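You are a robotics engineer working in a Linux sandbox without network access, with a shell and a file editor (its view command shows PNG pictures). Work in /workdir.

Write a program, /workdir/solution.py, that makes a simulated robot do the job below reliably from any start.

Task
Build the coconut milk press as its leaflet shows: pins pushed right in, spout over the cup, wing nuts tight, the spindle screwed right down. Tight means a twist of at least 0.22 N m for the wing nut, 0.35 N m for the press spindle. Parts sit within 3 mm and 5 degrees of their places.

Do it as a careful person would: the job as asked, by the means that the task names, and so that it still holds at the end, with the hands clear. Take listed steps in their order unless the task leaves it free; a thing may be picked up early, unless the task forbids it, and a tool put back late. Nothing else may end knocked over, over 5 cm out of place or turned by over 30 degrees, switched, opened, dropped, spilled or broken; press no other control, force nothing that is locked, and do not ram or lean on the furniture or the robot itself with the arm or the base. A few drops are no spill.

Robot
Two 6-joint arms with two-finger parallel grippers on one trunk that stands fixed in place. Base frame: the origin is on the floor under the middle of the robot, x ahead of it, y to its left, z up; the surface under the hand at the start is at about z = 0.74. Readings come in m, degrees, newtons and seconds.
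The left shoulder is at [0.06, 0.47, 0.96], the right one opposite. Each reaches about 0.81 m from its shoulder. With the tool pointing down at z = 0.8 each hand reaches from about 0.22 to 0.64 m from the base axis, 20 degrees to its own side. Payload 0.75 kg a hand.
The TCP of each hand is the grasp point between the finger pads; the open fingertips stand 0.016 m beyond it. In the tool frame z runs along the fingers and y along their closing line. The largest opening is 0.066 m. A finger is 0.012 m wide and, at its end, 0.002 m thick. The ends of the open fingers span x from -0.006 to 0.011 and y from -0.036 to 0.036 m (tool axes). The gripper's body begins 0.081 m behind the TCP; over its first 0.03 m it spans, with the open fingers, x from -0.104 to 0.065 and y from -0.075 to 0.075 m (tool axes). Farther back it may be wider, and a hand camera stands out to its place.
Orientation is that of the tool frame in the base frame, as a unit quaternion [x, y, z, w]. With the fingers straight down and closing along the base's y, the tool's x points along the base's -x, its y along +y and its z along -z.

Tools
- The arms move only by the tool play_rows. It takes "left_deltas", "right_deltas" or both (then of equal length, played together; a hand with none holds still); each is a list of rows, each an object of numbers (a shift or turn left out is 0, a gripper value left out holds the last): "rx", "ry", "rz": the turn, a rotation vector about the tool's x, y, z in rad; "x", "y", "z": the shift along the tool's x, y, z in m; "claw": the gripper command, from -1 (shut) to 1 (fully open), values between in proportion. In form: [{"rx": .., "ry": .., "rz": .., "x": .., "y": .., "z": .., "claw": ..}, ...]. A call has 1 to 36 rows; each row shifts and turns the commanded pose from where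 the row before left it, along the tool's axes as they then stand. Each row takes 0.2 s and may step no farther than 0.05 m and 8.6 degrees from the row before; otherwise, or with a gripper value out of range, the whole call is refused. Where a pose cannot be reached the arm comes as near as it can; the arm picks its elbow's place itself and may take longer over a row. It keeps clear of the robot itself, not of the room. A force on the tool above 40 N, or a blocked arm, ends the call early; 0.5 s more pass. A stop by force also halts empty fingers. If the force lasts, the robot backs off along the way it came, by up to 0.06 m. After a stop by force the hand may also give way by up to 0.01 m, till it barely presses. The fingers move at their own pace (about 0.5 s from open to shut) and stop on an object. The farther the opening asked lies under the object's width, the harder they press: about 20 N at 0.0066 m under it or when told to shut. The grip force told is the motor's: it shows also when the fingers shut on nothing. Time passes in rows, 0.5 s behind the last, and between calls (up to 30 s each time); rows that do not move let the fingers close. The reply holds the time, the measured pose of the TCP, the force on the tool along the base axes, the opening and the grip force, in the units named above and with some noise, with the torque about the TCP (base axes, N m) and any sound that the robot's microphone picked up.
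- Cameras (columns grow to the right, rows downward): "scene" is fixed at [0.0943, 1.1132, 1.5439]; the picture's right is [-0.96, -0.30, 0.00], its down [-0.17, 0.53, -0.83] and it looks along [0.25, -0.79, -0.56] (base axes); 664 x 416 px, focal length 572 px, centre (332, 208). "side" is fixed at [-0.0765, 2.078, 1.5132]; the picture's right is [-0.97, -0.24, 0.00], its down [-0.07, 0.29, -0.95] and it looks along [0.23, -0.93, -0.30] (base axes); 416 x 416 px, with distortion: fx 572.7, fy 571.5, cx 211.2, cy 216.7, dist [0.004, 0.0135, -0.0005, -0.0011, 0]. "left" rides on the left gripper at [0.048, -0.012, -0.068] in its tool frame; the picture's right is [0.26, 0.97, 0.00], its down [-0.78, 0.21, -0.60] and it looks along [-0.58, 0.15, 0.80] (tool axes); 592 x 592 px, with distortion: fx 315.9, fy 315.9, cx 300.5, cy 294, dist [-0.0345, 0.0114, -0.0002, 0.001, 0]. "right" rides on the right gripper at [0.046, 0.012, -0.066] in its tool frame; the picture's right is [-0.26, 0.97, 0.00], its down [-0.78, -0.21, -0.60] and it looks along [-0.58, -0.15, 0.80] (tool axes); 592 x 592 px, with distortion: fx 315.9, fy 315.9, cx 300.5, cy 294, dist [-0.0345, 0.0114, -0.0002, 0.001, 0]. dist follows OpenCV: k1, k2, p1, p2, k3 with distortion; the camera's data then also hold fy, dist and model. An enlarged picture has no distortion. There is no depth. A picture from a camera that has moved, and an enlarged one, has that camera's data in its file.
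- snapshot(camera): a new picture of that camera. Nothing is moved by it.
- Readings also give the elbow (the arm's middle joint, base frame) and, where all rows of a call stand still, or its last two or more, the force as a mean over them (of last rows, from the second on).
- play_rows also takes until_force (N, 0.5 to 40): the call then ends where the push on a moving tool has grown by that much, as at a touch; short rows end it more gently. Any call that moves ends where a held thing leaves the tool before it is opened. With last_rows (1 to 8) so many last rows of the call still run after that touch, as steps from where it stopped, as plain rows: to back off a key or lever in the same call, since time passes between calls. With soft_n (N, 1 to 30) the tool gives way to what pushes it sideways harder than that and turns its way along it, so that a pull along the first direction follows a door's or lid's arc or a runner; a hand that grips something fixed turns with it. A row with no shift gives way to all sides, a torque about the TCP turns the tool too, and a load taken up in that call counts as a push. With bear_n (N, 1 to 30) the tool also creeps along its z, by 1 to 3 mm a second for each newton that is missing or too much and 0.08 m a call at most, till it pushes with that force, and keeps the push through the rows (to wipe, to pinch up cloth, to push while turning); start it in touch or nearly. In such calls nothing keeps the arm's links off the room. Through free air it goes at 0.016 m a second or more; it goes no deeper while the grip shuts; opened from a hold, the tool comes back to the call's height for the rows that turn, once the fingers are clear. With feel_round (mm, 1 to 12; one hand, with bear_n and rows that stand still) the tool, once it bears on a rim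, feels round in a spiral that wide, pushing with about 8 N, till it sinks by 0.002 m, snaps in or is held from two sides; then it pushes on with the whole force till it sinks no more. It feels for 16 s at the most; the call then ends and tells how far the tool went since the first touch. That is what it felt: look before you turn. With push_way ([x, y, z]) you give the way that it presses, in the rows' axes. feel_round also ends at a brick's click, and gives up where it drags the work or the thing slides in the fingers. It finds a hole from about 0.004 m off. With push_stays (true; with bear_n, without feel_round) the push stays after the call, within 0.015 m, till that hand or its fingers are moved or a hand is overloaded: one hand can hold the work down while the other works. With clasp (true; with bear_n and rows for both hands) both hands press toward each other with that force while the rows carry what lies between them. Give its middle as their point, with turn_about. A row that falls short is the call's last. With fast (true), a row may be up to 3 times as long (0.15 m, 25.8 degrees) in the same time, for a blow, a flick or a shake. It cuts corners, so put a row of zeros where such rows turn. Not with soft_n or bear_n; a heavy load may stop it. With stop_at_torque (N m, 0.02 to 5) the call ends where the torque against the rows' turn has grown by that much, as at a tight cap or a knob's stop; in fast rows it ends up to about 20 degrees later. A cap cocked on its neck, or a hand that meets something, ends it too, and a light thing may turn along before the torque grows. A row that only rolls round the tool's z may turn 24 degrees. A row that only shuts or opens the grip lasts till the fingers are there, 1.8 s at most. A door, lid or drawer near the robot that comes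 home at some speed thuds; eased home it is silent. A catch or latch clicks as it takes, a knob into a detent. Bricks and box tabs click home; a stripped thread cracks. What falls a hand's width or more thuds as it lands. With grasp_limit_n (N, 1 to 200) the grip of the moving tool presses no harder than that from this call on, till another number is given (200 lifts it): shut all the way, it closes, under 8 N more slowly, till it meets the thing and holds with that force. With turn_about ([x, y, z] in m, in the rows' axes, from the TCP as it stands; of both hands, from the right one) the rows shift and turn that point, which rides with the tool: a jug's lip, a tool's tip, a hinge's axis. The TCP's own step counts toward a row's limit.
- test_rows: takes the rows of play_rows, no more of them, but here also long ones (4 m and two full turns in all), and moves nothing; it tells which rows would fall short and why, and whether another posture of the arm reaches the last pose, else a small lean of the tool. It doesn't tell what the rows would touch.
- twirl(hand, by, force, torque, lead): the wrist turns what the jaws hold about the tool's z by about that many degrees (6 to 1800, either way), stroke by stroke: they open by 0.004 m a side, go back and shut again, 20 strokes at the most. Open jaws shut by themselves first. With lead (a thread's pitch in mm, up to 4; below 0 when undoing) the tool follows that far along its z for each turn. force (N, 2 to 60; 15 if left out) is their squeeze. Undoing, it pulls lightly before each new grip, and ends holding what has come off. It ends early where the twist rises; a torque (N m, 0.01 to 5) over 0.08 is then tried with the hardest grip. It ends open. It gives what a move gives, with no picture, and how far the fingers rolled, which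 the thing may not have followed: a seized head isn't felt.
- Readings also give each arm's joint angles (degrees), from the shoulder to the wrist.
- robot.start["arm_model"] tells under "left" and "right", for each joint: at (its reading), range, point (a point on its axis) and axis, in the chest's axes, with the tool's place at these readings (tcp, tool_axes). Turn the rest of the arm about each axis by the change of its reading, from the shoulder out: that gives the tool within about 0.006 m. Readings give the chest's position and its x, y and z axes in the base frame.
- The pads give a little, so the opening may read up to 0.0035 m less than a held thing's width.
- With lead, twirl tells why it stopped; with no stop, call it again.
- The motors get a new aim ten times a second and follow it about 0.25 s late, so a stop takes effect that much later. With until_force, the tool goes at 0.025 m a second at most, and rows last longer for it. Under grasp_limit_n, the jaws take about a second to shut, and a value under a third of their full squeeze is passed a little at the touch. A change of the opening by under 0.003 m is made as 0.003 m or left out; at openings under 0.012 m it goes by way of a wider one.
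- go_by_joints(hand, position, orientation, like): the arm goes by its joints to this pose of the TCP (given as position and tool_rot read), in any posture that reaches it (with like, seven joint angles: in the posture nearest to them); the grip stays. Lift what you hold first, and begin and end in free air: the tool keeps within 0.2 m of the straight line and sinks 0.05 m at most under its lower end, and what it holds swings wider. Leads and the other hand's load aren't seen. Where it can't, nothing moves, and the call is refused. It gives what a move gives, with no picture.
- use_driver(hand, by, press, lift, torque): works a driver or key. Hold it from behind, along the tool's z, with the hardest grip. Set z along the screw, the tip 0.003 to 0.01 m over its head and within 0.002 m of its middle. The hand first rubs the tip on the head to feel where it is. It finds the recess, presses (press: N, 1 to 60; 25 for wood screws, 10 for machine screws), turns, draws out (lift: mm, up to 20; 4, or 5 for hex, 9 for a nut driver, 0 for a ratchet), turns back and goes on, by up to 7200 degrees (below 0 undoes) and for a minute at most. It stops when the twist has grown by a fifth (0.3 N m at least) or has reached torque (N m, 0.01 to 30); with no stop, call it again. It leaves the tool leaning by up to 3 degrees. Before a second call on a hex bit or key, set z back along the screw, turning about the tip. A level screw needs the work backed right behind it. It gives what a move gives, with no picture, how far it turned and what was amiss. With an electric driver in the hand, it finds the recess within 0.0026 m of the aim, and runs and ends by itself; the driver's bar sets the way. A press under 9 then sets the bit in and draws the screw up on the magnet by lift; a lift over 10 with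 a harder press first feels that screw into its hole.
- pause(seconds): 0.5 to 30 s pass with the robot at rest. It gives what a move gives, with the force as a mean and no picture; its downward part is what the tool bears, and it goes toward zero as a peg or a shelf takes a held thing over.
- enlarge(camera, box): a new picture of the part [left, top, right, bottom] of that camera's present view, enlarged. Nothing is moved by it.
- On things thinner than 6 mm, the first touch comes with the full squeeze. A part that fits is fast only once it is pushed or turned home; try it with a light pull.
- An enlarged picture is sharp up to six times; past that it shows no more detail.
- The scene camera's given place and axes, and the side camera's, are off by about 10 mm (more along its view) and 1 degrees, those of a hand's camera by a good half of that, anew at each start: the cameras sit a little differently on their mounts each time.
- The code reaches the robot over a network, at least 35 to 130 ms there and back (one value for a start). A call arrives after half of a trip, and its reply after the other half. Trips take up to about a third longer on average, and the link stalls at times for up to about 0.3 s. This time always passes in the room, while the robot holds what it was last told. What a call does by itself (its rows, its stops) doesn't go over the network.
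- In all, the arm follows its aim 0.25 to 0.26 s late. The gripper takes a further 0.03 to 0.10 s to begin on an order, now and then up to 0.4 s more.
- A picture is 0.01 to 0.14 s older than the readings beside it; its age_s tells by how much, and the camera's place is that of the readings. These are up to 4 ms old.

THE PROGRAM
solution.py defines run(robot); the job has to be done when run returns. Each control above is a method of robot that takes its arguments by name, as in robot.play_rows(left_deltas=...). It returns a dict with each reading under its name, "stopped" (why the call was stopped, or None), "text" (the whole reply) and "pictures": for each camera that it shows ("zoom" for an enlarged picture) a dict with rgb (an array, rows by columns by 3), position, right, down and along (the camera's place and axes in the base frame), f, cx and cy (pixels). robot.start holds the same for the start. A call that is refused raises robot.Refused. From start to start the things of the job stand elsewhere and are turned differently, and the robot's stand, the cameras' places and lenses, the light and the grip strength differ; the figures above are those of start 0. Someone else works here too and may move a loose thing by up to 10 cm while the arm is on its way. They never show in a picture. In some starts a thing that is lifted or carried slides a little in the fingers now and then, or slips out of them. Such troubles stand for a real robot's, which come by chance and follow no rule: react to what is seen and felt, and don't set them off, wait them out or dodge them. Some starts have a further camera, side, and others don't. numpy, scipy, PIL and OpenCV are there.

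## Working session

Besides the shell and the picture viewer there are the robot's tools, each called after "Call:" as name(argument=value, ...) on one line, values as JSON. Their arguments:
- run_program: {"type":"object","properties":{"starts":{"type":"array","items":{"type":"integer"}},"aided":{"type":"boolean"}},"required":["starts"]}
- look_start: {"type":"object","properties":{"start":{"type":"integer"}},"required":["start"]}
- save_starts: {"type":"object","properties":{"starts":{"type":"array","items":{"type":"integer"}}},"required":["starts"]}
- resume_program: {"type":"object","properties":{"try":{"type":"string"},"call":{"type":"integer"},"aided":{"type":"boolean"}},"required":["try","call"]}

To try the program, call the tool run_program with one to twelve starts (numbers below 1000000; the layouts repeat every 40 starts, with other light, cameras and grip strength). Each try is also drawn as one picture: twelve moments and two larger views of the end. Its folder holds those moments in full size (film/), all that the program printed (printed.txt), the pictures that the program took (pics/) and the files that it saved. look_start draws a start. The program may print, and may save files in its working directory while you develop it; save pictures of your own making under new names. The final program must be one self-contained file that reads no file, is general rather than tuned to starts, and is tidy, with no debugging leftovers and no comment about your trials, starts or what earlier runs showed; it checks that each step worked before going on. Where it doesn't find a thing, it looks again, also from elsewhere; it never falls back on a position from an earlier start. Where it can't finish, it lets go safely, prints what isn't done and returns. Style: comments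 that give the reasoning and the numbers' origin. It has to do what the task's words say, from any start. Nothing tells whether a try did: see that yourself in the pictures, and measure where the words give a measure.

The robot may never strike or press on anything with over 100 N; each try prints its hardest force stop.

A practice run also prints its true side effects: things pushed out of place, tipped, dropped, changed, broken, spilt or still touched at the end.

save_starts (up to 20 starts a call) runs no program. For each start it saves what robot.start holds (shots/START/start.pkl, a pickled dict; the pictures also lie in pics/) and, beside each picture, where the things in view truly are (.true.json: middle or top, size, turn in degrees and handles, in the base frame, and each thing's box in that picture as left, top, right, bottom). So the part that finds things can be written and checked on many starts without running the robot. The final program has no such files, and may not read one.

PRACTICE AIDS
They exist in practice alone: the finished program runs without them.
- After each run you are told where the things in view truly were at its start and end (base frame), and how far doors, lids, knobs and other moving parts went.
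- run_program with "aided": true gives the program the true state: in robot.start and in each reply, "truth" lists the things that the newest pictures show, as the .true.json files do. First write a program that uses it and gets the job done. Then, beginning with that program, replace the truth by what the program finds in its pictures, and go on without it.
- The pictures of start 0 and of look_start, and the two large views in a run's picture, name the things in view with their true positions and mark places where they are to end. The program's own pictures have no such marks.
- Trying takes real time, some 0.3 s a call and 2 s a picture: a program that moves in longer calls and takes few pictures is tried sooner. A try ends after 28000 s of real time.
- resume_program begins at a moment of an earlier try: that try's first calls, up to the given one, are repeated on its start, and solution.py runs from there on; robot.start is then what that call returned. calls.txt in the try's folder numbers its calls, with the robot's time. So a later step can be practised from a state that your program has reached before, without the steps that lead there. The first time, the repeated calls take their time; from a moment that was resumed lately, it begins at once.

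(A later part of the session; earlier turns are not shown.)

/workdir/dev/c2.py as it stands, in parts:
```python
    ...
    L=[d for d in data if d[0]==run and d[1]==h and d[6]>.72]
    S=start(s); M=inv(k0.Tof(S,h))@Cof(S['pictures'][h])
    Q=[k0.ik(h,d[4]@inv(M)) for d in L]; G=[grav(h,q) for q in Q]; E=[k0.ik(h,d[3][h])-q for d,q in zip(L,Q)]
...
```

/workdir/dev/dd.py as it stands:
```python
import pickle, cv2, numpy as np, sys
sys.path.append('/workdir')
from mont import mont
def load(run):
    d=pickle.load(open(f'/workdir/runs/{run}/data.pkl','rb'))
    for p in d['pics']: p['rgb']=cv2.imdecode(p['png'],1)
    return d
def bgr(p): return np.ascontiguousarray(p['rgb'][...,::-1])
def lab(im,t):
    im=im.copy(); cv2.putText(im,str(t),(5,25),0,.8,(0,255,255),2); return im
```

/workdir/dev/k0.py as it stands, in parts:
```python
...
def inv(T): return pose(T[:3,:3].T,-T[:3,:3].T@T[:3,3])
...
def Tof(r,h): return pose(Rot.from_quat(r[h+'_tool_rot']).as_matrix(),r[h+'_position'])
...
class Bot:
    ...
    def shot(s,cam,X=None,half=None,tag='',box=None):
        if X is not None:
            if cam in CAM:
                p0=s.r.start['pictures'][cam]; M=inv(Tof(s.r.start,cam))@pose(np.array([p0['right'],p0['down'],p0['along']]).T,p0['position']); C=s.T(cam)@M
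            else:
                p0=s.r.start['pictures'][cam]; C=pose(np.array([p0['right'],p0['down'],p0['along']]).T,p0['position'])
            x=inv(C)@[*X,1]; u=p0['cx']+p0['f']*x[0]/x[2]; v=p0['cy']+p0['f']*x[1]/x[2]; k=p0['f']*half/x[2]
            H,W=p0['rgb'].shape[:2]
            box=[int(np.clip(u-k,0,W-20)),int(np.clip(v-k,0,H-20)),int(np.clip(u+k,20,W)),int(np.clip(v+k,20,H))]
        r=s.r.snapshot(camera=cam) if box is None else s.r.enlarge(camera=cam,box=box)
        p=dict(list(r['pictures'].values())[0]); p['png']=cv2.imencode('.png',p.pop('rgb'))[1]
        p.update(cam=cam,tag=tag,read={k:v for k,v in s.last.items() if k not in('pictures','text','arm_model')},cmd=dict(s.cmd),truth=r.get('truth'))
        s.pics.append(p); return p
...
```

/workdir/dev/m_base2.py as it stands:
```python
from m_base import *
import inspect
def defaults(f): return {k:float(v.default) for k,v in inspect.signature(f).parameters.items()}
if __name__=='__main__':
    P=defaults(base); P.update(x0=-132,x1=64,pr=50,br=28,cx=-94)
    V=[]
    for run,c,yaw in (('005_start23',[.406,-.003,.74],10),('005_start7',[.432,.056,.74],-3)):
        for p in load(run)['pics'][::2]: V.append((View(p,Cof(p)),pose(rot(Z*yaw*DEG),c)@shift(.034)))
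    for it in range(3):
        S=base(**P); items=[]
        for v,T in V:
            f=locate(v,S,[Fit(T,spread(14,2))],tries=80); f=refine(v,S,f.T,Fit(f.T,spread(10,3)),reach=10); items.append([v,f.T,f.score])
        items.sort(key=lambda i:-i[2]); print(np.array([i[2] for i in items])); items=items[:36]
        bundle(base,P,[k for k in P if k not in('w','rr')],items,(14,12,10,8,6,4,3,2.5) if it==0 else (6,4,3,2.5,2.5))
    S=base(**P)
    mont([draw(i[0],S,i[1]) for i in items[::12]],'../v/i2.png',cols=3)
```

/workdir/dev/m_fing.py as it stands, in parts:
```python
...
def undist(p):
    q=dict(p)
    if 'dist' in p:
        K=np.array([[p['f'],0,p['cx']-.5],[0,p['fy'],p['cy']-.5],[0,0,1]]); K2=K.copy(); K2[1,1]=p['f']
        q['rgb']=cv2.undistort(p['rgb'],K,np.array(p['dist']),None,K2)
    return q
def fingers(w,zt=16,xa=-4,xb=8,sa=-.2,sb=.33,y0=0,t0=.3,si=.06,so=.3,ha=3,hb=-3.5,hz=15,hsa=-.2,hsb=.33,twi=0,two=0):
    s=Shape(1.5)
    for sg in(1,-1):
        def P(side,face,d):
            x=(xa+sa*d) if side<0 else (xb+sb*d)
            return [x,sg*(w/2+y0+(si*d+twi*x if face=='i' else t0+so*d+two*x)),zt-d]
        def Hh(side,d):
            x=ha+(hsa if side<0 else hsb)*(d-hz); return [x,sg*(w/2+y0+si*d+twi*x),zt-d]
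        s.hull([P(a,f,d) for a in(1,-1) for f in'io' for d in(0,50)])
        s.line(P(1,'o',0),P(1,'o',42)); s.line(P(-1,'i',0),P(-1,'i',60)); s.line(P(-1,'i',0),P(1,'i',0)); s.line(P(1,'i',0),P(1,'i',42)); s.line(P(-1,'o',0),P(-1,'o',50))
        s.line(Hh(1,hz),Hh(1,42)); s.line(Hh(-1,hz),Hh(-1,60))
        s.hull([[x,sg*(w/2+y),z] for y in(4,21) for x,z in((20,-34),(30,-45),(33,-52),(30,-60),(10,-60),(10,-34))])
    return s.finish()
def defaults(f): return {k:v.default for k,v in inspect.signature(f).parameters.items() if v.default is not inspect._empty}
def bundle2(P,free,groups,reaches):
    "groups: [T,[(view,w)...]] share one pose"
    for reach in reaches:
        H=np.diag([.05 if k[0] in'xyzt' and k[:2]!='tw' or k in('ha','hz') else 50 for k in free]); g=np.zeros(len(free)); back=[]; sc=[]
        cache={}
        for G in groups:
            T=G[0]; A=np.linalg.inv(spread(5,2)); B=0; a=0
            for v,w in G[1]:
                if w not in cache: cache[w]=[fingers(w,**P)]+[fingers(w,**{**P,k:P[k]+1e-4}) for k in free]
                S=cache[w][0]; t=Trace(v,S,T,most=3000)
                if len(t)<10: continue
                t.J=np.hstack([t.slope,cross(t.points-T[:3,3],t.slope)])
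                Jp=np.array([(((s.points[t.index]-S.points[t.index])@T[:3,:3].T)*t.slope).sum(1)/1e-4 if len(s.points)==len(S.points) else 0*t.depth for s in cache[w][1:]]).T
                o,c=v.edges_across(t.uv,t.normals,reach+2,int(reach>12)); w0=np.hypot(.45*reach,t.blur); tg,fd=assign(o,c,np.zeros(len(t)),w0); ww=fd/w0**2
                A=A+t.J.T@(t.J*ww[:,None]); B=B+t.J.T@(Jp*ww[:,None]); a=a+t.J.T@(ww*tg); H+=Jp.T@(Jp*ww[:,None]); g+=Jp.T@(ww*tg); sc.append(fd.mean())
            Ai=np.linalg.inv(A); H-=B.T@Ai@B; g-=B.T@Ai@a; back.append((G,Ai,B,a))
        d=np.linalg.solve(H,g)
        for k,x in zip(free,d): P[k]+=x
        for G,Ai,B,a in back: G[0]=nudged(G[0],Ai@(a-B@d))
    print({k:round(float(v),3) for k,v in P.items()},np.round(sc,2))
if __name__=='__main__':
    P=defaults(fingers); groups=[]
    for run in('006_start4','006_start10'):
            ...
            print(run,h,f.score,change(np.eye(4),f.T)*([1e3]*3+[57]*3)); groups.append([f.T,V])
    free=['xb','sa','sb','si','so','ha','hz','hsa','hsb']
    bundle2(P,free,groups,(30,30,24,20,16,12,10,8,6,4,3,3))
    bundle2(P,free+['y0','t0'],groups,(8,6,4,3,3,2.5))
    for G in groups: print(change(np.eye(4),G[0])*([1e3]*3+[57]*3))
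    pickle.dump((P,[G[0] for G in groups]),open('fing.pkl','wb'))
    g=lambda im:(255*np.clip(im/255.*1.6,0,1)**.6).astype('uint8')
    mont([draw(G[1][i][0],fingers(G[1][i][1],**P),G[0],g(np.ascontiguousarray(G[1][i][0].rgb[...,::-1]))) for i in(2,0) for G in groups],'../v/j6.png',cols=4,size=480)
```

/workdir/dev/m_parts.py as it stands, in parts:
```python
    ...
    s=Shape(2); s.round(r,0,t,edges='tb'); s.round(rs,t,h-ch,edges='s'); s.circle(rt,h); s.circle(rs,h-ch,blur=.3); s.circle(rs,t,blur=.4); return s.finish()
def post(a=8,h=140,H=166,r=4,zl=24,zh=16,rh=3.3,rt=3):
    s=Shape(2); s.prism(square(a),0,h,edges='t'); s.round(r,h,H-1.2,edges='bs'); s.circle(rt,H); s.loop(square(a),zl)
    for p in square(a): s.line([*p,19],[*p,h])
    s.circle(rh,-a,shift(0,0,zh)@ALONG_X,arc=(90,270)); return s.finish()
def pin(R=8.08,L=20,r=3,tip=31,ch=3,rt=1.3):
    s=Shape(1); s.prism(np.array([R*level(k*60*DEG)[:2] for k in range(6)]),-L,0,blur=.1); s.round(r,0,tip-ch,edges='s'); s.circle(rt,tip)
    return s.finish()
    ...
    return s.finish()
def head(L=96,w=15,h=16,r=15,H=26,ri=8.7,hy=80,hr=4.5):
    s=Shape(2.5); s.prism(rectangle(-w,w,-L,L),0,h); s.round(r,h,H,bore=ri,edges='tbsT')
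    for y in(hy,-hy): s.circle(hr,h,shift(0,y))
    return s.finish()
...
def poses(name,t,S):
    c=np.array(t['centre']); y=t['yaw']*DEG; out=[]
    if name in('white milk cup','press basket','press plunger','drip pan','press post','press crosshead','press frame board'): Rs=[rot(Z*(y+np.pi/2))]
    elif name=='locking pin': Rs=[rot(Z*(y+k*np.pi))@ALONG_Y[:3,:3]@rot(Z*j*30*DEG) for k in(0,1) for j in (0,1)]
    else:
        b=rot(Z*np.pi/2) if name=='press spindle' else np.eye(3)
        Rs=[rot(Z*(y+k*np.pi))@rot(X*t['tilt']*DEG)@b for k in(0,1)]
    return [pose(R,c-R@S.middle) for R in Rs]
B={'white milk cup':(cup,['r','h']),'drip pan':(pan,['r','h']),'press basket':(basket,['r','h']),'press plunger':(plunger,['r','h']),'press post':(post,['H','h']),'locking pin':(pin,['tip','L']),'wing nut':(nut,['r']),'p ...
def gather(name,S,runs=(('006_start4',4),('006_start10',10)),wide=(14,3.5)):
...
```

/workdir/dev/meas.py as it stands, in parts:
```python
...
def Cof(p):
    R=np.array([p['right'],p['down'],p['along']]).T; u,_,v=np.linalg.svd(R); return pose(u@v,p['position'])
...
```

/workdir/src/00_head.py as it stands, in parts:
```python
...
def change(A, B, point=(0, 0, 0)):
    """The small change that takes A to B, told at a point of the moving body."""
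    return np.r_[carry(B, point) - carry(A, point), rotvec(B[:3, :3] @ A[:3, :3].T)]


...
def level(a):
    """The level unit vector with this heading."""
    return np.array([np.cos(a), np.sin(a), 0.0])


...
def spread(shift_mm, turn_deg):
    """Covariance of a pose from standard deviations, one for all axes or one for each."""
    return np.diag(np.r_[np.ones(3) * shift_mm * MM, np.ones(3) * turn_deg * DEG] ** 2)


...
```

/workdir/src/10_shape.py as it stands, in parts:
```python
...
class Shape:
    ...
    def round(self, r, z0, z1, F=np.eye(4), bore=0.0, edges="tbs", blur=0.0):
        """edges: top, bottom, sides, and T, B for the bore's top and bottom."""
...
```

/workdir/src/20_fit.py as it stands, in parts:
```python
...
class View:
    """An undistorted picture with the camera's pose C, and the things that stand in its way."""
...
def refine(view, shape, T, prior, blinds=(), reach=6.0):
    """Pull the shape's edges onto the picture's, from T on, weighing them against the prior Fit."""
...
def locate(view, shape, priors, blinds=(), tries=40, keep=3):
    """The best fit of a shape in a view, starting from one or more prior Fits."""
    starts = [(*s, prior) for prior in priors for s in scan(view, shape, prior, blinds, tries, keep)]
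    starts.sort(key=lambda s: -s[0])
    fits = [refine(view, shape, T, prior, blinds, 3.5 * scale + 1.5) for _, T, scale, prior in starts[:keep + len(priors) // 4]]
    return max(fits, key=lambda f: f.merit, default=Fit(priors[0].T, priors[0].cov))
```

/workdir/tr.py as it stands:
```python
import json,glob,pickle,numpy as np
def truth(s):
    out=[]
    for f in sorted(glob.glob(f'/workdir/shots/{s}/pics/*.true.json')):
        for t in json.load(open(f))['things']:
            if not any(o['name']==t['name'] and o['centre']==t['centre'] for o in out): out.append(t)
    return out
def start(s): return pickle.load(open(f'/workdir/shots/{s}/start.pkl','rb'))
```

View /workdir/v/j6.png

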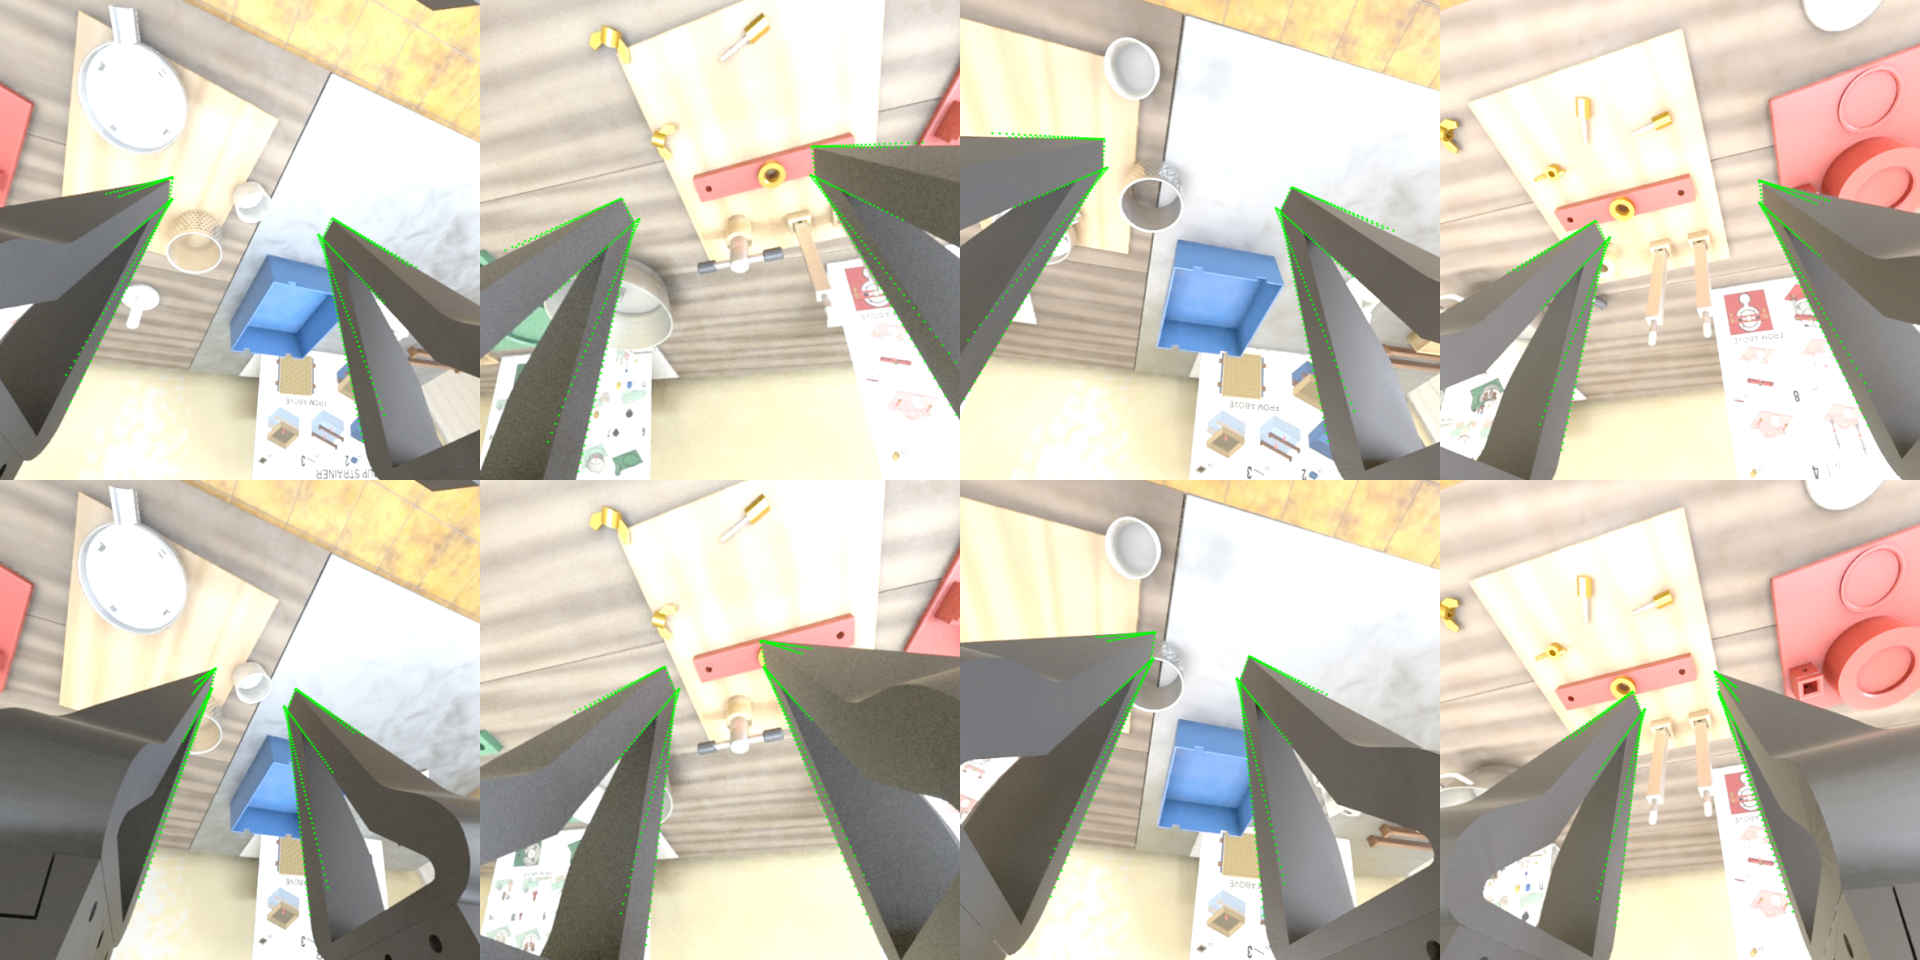

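```bash
cd /workdir/dev; python3 - <<'E'
s=open('m_fing.py').read()
s=s.replace("xa=-4,xb=8,sa=-.2,sb=.33,y0=0,t0=.3,si=.06,so=.3,ha=3,hb=-3.5,hz=15,hsa=-.2,hsb=.33","xa=-1.7,xb=8.7,sa=-.35,sb=.2,y0=0,t0=.1,si=.08,so=.3,ha=2.3,hz=15,hsa=-.35,hsb=.2")
s=s.replace("T=G[0]; A=np.linalg.inv(spread(5,2)); B=0; a=0","T=G[0]; A=np.linalg.inv(spread(8,.05 if len(G[1])>1 else 3)*(1 if len(G[1])==1 else 1)); B=0; a=-A@change(np.eye(4),T)*[0,0,0,1,1,1]*(len(G[1])>1)")
s=s.replace("8,.05 if","8,.15 if")
s=s.replace("    free=['xb'","""        for p in [p for p in pics if p['tag']=='hand']:
            w=round(p['read']['right_grip_width']*1e3)
            if w<5 and 0: continue
            v=View(p,Cof(p)); T=k0.Tof(p['read'],'right'); f=locate(v,fingers(w,**P),[Fit(T,spread(22,3.5))],tries=200,keep=6)
            f=locate(v,fingers(w,**P),[Fit(f.T,spread(4,2))],tries=100,keep=6)
            if f.score>.4 and w>5: side.append([f.T,[(v,w)]])
    print(len(side)); groups+=side
    free=['xb'""").replace("groups=[]","groups=[]; side=[]")
s=s.replace("for G in groups: print(","for G in groups[:4]: print(").replace("for i in(2,0) for G in groups]","for G,i in [(G,2) for G in groups[:4]]+[(G,0) for G in groups[:2]+side[:6]]]").replace("(30,30,24,20,16,12,10,8,6,4,3,3)","(20,16,12,10,8,6,4,3,3)")
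open('m_fing.py','w').write(s)
E
python3 m_fing.py
```

```text
006_start4 left 0.5546028990207287 [-5.1723  4.7675  1.7612 -0.8709 -1.1379  0.1396]
006_start4 right 0.5255280091797594 [ 8.3244  0.66   -1.6308  0.8307 -1.3396 -0.511 ]
006_start10 left 0.5763140030028749 [ 9.0188 -4.5893  0.6759 -0.0414 -0.9313 -0.216 ]
006_start10 right 0.485784392379532 [-5.0188 -3.4292  4.2269 -0.2462 -1.7748 -0.0327]
12
{'zt': 16.0, 'xa': -1.7, 'xb': 8.722, 'sa': -0.358, 'sb': 0.182, 'y0': 0.0, 't0': 0.1, 'si': 0.099, 'so': 0.496, 'ha': 2.101, 'hz': 17.673, 'hsa': -0.358, 'hsb': 0.195, 'twi': 0.0, 'two': 0.0} [0.8  0.83 0.85 0.76 0.75 0.74 0.79 0.84 0.83 0.83 0.81 0.76 0.79 0.96 0.78 0.92 0.73 0.92 0.83 0.83 0.27 0.33 0.2  0.3 ]
{'zt': 16.0, 'xa': -1.7, 'xb': 8.503, 'sa': -0.362, 'sb': 0.189, 'y0': -0.029, 't0': 1.17, 'si': 0.101, 'so': 0.472, 'ha': 2.105, 'hz': 17.423, 'hsa': -0.361, 'hsb': 0.194, 'twi': 0.0, 'two': 0.0} [0.81 0.84 0.85 0.76 0.74 0.73 0.79 0.84 0.83 0.84 0.82 0.76 0.83 0.97 0.78 0.91 0.68 0.95 0.86 0.82 0.21 0.25 0.16 0.31]
[-5.6619  4.9131  4.5122 -0.4417 -0.3111 -0.0324]
[ 7.8898  0.7155 -1.6998  0.7421  0.0177 -0.237 ]
[ 8.5543 -4.6258  0.8731 -0.0072  0.4361 -0.3676]
[-5.826  -3.4356  4.0203 -0.4041 -0.287   0.3027]
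```

View /workdir/v/j6.png

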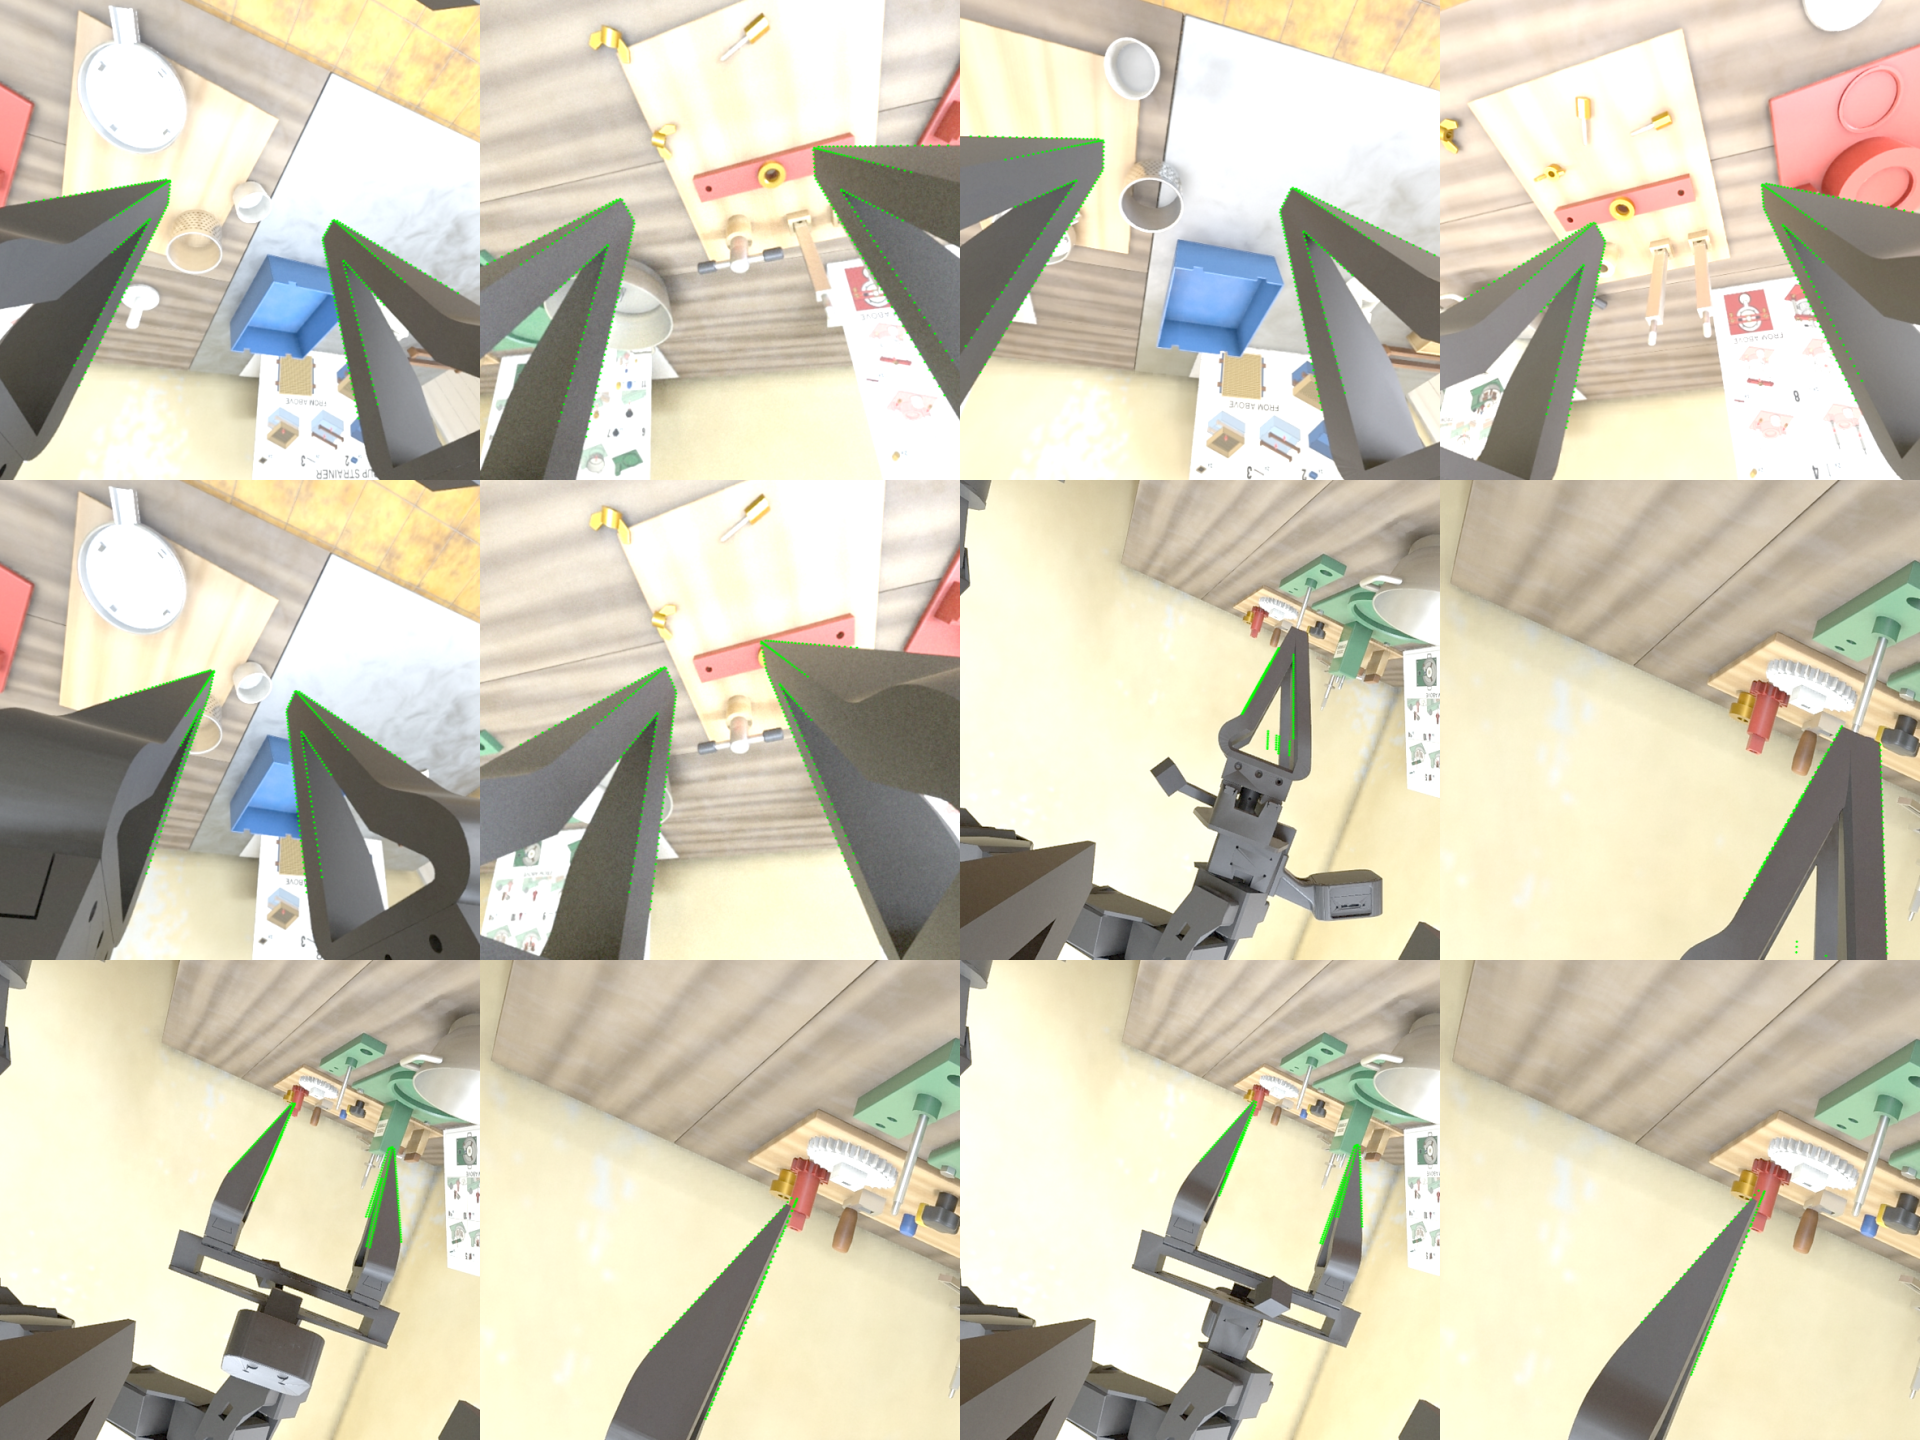

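```bash
cd /workdir/dev; cat > m_fing2.py <<'E'
from m_fing import *
P=defaults(fingers); P.update(xb=8.55,sa=-.361,sb=.188,t0=.9,si=.1,so=.478,ha=2.1,hz=17.5,hsa=-.361,hsb=.19)
S=fingers(65.9,**P); out={}
for s in range(40):
    st=start(s)
    for h in HANDS:
        p=st['pictures'][h]; v=View(undist(p),inv(k0.Tof(st,h))@Cof(p))
        f=locate(v,S,[Fit(np.eye(4),spread(6,.6))],tries=150,keep=6)
        f=refine(v,S,f.T,Fit(np.eye(4),spread(6,.6)),reach=8)
        Mn=inv(f.T)@v.C
        out[s,h]=np.r_[f.score,change(v.C,Mn)*([1e3]*3+[57.3]*3),v.C[:3,3]*1e3]
A=np.array(list(out.values())); print(np.sort(A[:,0])); g=A[:,0]>.6; print(A[g].mean(0),A[g].std(0)); print(np.sort(norm(A[g,1:4]-A[g,1:4].mean(0),axis=1)))
for s in(23,7):
    for h in HANDS: print(s,h,out[s,h])
print(np.array([out[s,'left'][7:] for s in range(6)]))
E
python3 m_fing2.py; python3 c2.py | grep -E "start|off\+mount\+sag "
```

```text
[0.6488 0.6682 0.6685 0.6706 0.6818 0.6832 0.6951 0.6974 0.7    0.7035 0.7064 0.7073 0.7079 0.7087 0.7088 0.71   0.7152 0.7155 0.7183 0.7184 0.7223 0.7231 0.7238 0.7271 0.7276 0.7308 0.7345 0.7354
 0.7396 0.7397 0.7402 0.7404 0.7409 0.7423 0.7436 0.7444 0.75   0.75   0.7518 0.7527 0.7539 0.7552 0.7554 0.7592 0.7601 0.7616 0.7644 0.7651 0.7663 0.7722 0.7785 0.7794 0.7801 0.7816 0.7818 0.785
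 0.7881 0.7893 0.791  0.7914 0.7924 0.7935 0.7957 0.7961 0.7992 0.8058 0.8108 0.8166 0.8178 0.8225 0.8233 0.8295 0.8374 0.8386 0.8387 0.8467 0.8481 0.8518 0.8537 0.8573]
[  0.7579  -0.5233   0.058   -0.9448   0.0577   0.0713  -0.0003  47.4609   0.0241 -67.0731] [ 0.0495  5.3959  3.1198  6.8847  0.3139  0.2562  0.3162  0.724  12.5736  1.3923]
[ 1.9889  2.7771  2.8424  2.9705  3.0788  3.2395  3.5085  3.7221  3.8257  4.0336  4.1427  4.5149  4.792   4.8728  4.984   5.1872  5.4081  5.4191  5.5809  5.6507  5.6576  5.7451  5.8376  6.0604
  6.1374  6.2589  6.4005  6.4898  6.5747  6.6193  6.6944  6.7021  6.785   6.9459  6.9849  7.0039  7.0721  7.2178  7.2395  7.2635  7.306   7.4009  7.496   7.6283  7.8359  7.9062  8.056   8.0597
  8.2091  8.26    8.3685  8.3889  8.5561  8.6323  8.7576  8.9201  8.9377  9.2397  9.4106  9.62   10.0286 10.2446 10.3962 10.5192 11.691  11.7042 11.9698 12.4896 12.7789 12.9666 13.2492 14.2485
 15.1089 15.2791 16.5649 16.9185 17.1502 17.7159 18.3481 24.2429]
23 left [  0.8166  -9.5587   1.0691  11.3348   0.0134   0.0531   0.245   47.8796 -12.2187 -68.091 ]
23 right [  0.75    -4.947   -1.013    4.7158  -0.156   -0.2289   0.1596  47.9616  12.5819 -66.1938]
7 left [  0.7073  -7.8687  -2.9122   1.2028  -0.411    0.152   -0.1762  48.1058 -12.7206 -68.2991]
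7 right [  0.6818  -2.4604  -5.7214  -4.5309   0.3507   0.1071  -0.1104  47.2876  12.4496 -66.2301]
[[ 48.13   -12.4294 -68.094 ]
 [ 48.1184 -12.6637 -68.1934]
 [ 46.9078 -12.9493 -68.4922]
 [ 47.696  -12.0257 -68.2857]
 [ 47.5054 -11.7975 -67.9372]
 [ 47.053  -12.407  -68.1053]]
005_start23 left 23
  off+mount+sag        rms [0.32 0.47 0.46 0.2  0.28 0.11] off [-1.43  1.76  1.34  4.3   0.19 -0.67] mount [-8.87  0.76  8.39  0.03  0.06  0.43] sag [-0.08 -0.66 -0.63  0.02  1.42] play [0. 0. 0. 0. 0.]
005_start23 right 21
  off+mount+sag        rms [0.49 0.46 0.49 0.16 0.21 0.07] off [ 0.79 -1.85  1.42 -0.22 -2.87  0.31] mount [-4.22 -0.8   5.45 -0.1  -0.35  0.07] sag [ 0.13 -0.02  0.57  0.04 -0.72] play [0. 0. 0. 0. 0.]
005_start7 left 19
  off+mount+sag        rms [0.37 0.43 0.34 0.27 0.21 0.12] off [ 2.12 -1.17  0.82 -5.79 -0.18 -3.55] mount [-6.9  -2.    0.13 -0.14 -0.06 -0.39] sag [ 0.05 -0.02  0.62 -0.19 -0.09] play [0. 0. 0. 0. 0.]
005_start7 right 13
  off+mount+sag        rms [0.61 0.47 0.38 0.15 0.23 0.16] off [-1.32  0.53 -0.8   1.95  2.78 -3.2 ] mount [-3.56 -6.25 -3.06  0.28  0.15  1.02] sag [-0.02 -0.13 -0.27  1.75 -1.34] play [0. 0. 0. 0. 0.]
```

```bash
cd /workdir/dev
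python3 - <<'E'
s=open('m_parts.py').read()
s=s.replace("def post(a=8,h=140,H=166,r=4,zl=24,zh=16,rh=3.3,rt=3)","def post(a=8,h=137.5,H=166,r=3.9,zl=22,zh=15,rh=3.3,rt=2.8)")
s=s.replace("def pin(R=8.08,","def pin(R=7.58,").replace("R*level(k*60*DEG)[:2] for k in range(6)","R*level((k+.5)*45*DEG)[:2] for k in range(8)").replace("rot(Z*j*30*DEG) for k in(0,1) for j in (0,1)","rot(Z*j*22.5*DEG) for k in(0,1) for j in (0,)")
s=s.replace("(post,['H','h'])","(post,['a'])").replace("(pin,['tip','L'])","(pin,['R'])").replace("(head,['L'])","(head,['hy'])").replace("def head(L=96,w=15,","def head(L=95,w=16,").replace("i3.png","j7.png")
open('m_parts.py','w').write(s)
E
python3 m_parts.py "press post" "locking pin" "press crosshead" "wing nut" "press spindle"
```

```text
press post [0.8  0.78 0.78 0.77 0.77 0.76 0.75 0.75 0.75]
{'h': 137.92, 'H': 166.58, 'r': 3.86, 'zl': 22.54, 'zh': 13.26, 'rh': 3.89, 'rt': 3.05} score 0.77 9
locking pin [0.88 0.85 0.84 0.83 0.82 0.81 0.81 0.81 0.79]
{'L': 18.85, 'r': 2.95, 'tip': 30.3, 'ch': 3.0, 'rt': 1.42} score 0.82 9
press crosshead [0.96 0.93 0.92 0.9  0.89 0.89 0.89 0.86 0.86]
{'L': 95.87, 'w': 16.8, 'h': 15.67, 'r': 15.93, 'H': 25.93, 'ri': 9.84, 'hr': 4.58} score 0.92 9
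wing nut [0.88 0.83 0.82 0.82 0.81 0.8  0.79 0.76 0.76]
{'h': 12.46, 'ri': 4.09, 't': 1.83, 'ax': 8.33, 'az': 4.53, 'bx': 17.58, 'bz': 10.86, 'cx': 19.48, 'cz': 19.77, 'dx': 13.38, 'dz': 21.49, 'ex': 8.27, 'ez': 14.13} score 0.81 9
press spindle [0.74 0.71 0.69 0.68 0.66 0.65 0.63 0.63 0.62]
{'r': 7.92, 'z1': 40.43, 'zb': 77.16, 'rb': 4.98, 'k0': 30.66, 'k1': 54.23, 'rk': 7.86, 'rt': 5.44} score 0.66 9
```

View /workdir/v/j7.png

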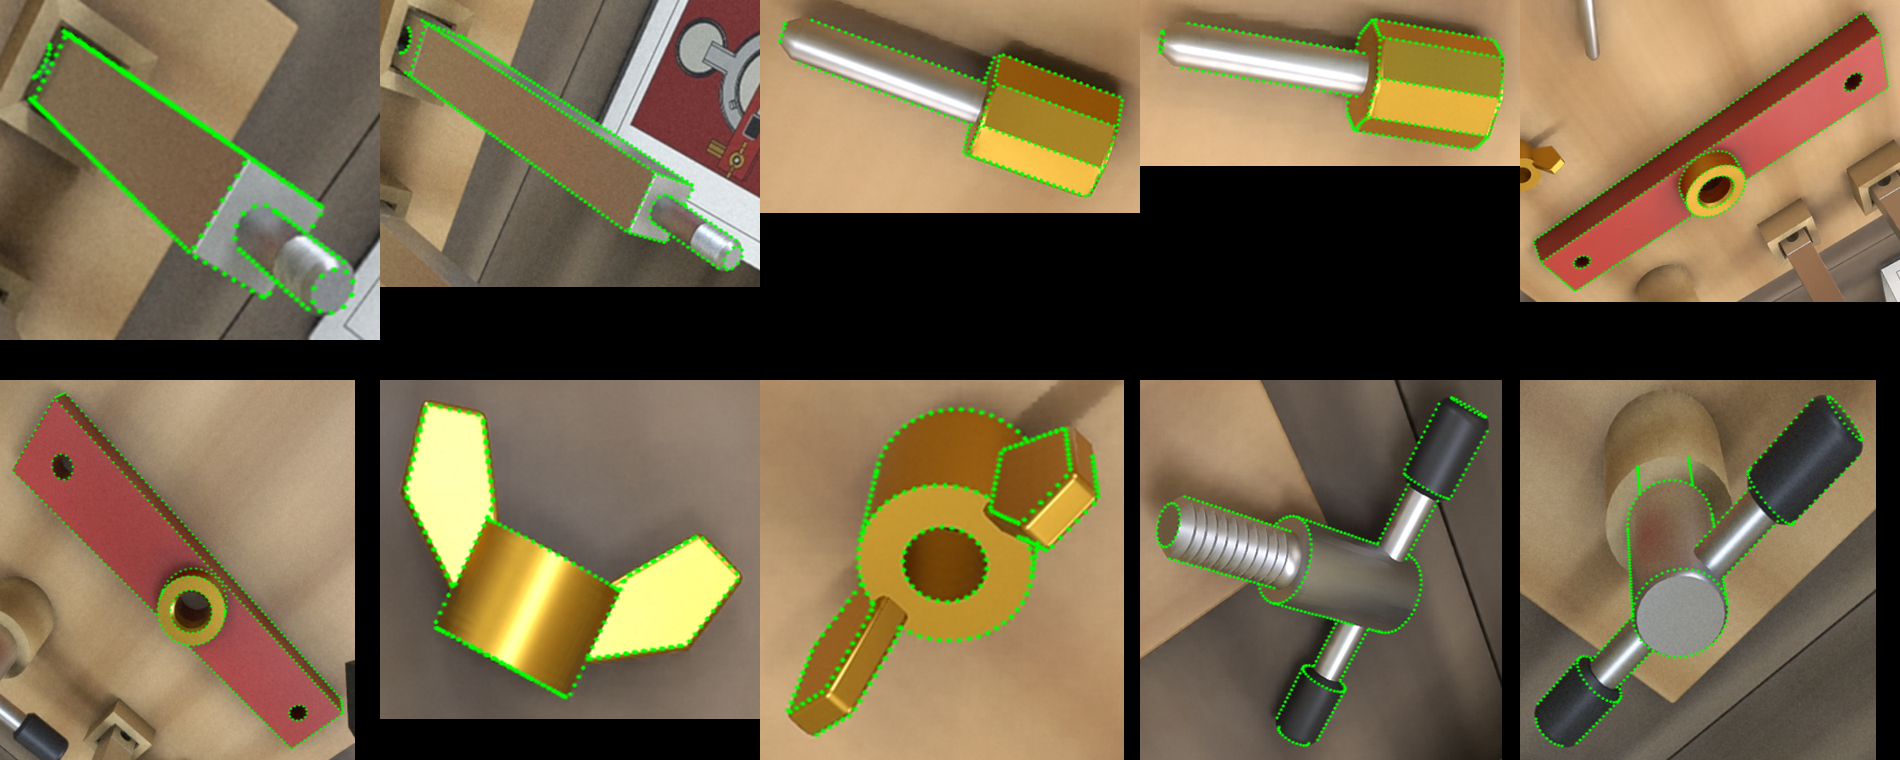

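```bash
cd /workdir; python3 - <<'E'
import sys; sys.path.append('dev')
import k0
from meas import *
d=load('006_start4'); st=d['start']
for h in HANDS:
    M=inv(k0.Tof(st,h))@Cof(st['pictures'][h])
    E=np.array([change(k0.Tof(p['read'],h)@M,Cof(p))*([1e3]*3+[57.3]*3) for p in d['pics'] if p['cam']==h and p['tag']!='finger'])
    print(h,E.mean(0),E.std(0))
p=d['pics'][0]; print({k:p[k] for k in('f','cx','cy')},p['rgb'].shape)
print([k for k in st]); print(st['arm_model']['left'])
E
cat runs/008_start0/calls.txt | head -8 | cut -c1-200
```

```text
left [-0.47  0.44  0.17 -0.03  0.05 -0.05] [0.57 0.44 0.24 0.05 0.04 0.06]
right [-0.52 -0.14 -0.05  0.    0.01  0.06] [0.59 0.52 0.25 0.1  0.09 0.07]
{'f': 1375.2, 'cx': 367.4, 'cy': 914.8} (592, 592, 3)
['stopped', 'text', 'time_s', 'left_position', 'left_tool_rot', 'left_contact_force', 'left_moment', 'left_grip_width', 'left_grasp_force', 'left_joint angles', 'left_elbow', 'right_position', 'right_tool_rot', 'right_contact_force', 'right_moment', 'right_grip_width', 'right_grasp_force', 'right_joint angles', 'right_elbow', 'chest position', 'chest axes', 'truth', 'pictures', 'arm_model']
{'at': [51.39, 14.43, 0.01, 78.15, 0.08, 88.68, 51.19], 'range': [[-175.0, 175.0], [-104.0, 70.0], [0.0, 0.0], [2.0, 178.0], [-175.0, 175.0], [-105.0, 126.0], [-175.0, 175.0]], 'point': [[0.06, 0.47, -0.0481], [0.06, 0.47, 0.0], [0.06, 0.47, 0.0], [0.1426, 0.3665, 0.2757], [0.2673, 0.2104, 0.2667], [0.3296, 0.1323, 0.2622], [0.3281, 0.134, 0.1575]], 'axis': [[0.0, 0.0, -1.0], [0.7815, 0.624, 0.0], [0.0, 0.0, 0.0], [0.7815, 0.624, 0.0], [-0.6233, 0.7807, 0.0451], [0.7814, 0.624, -0.0014], [0.0148, -0.0163, 0.9998]], 'slides': [False, False, False, False, False, False, False], 'tcp': [0.3267, 0.1356, 0.0625], 'tool_axes': [[-0.9999, 0.0027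, 0.0141], [0.0029, 0.9999, 0.0163], [-0.014, 0.0163, -0.9998]]}
1 2.0 s play_rows
2 5.0 s play_rows
3 5.8 s play_rows
4 5.8 s snapshot
5 6.7 s play_rows
6 7.5 s play_rows
7 7.5 s snapshot
8 9.5 s play_rows
```

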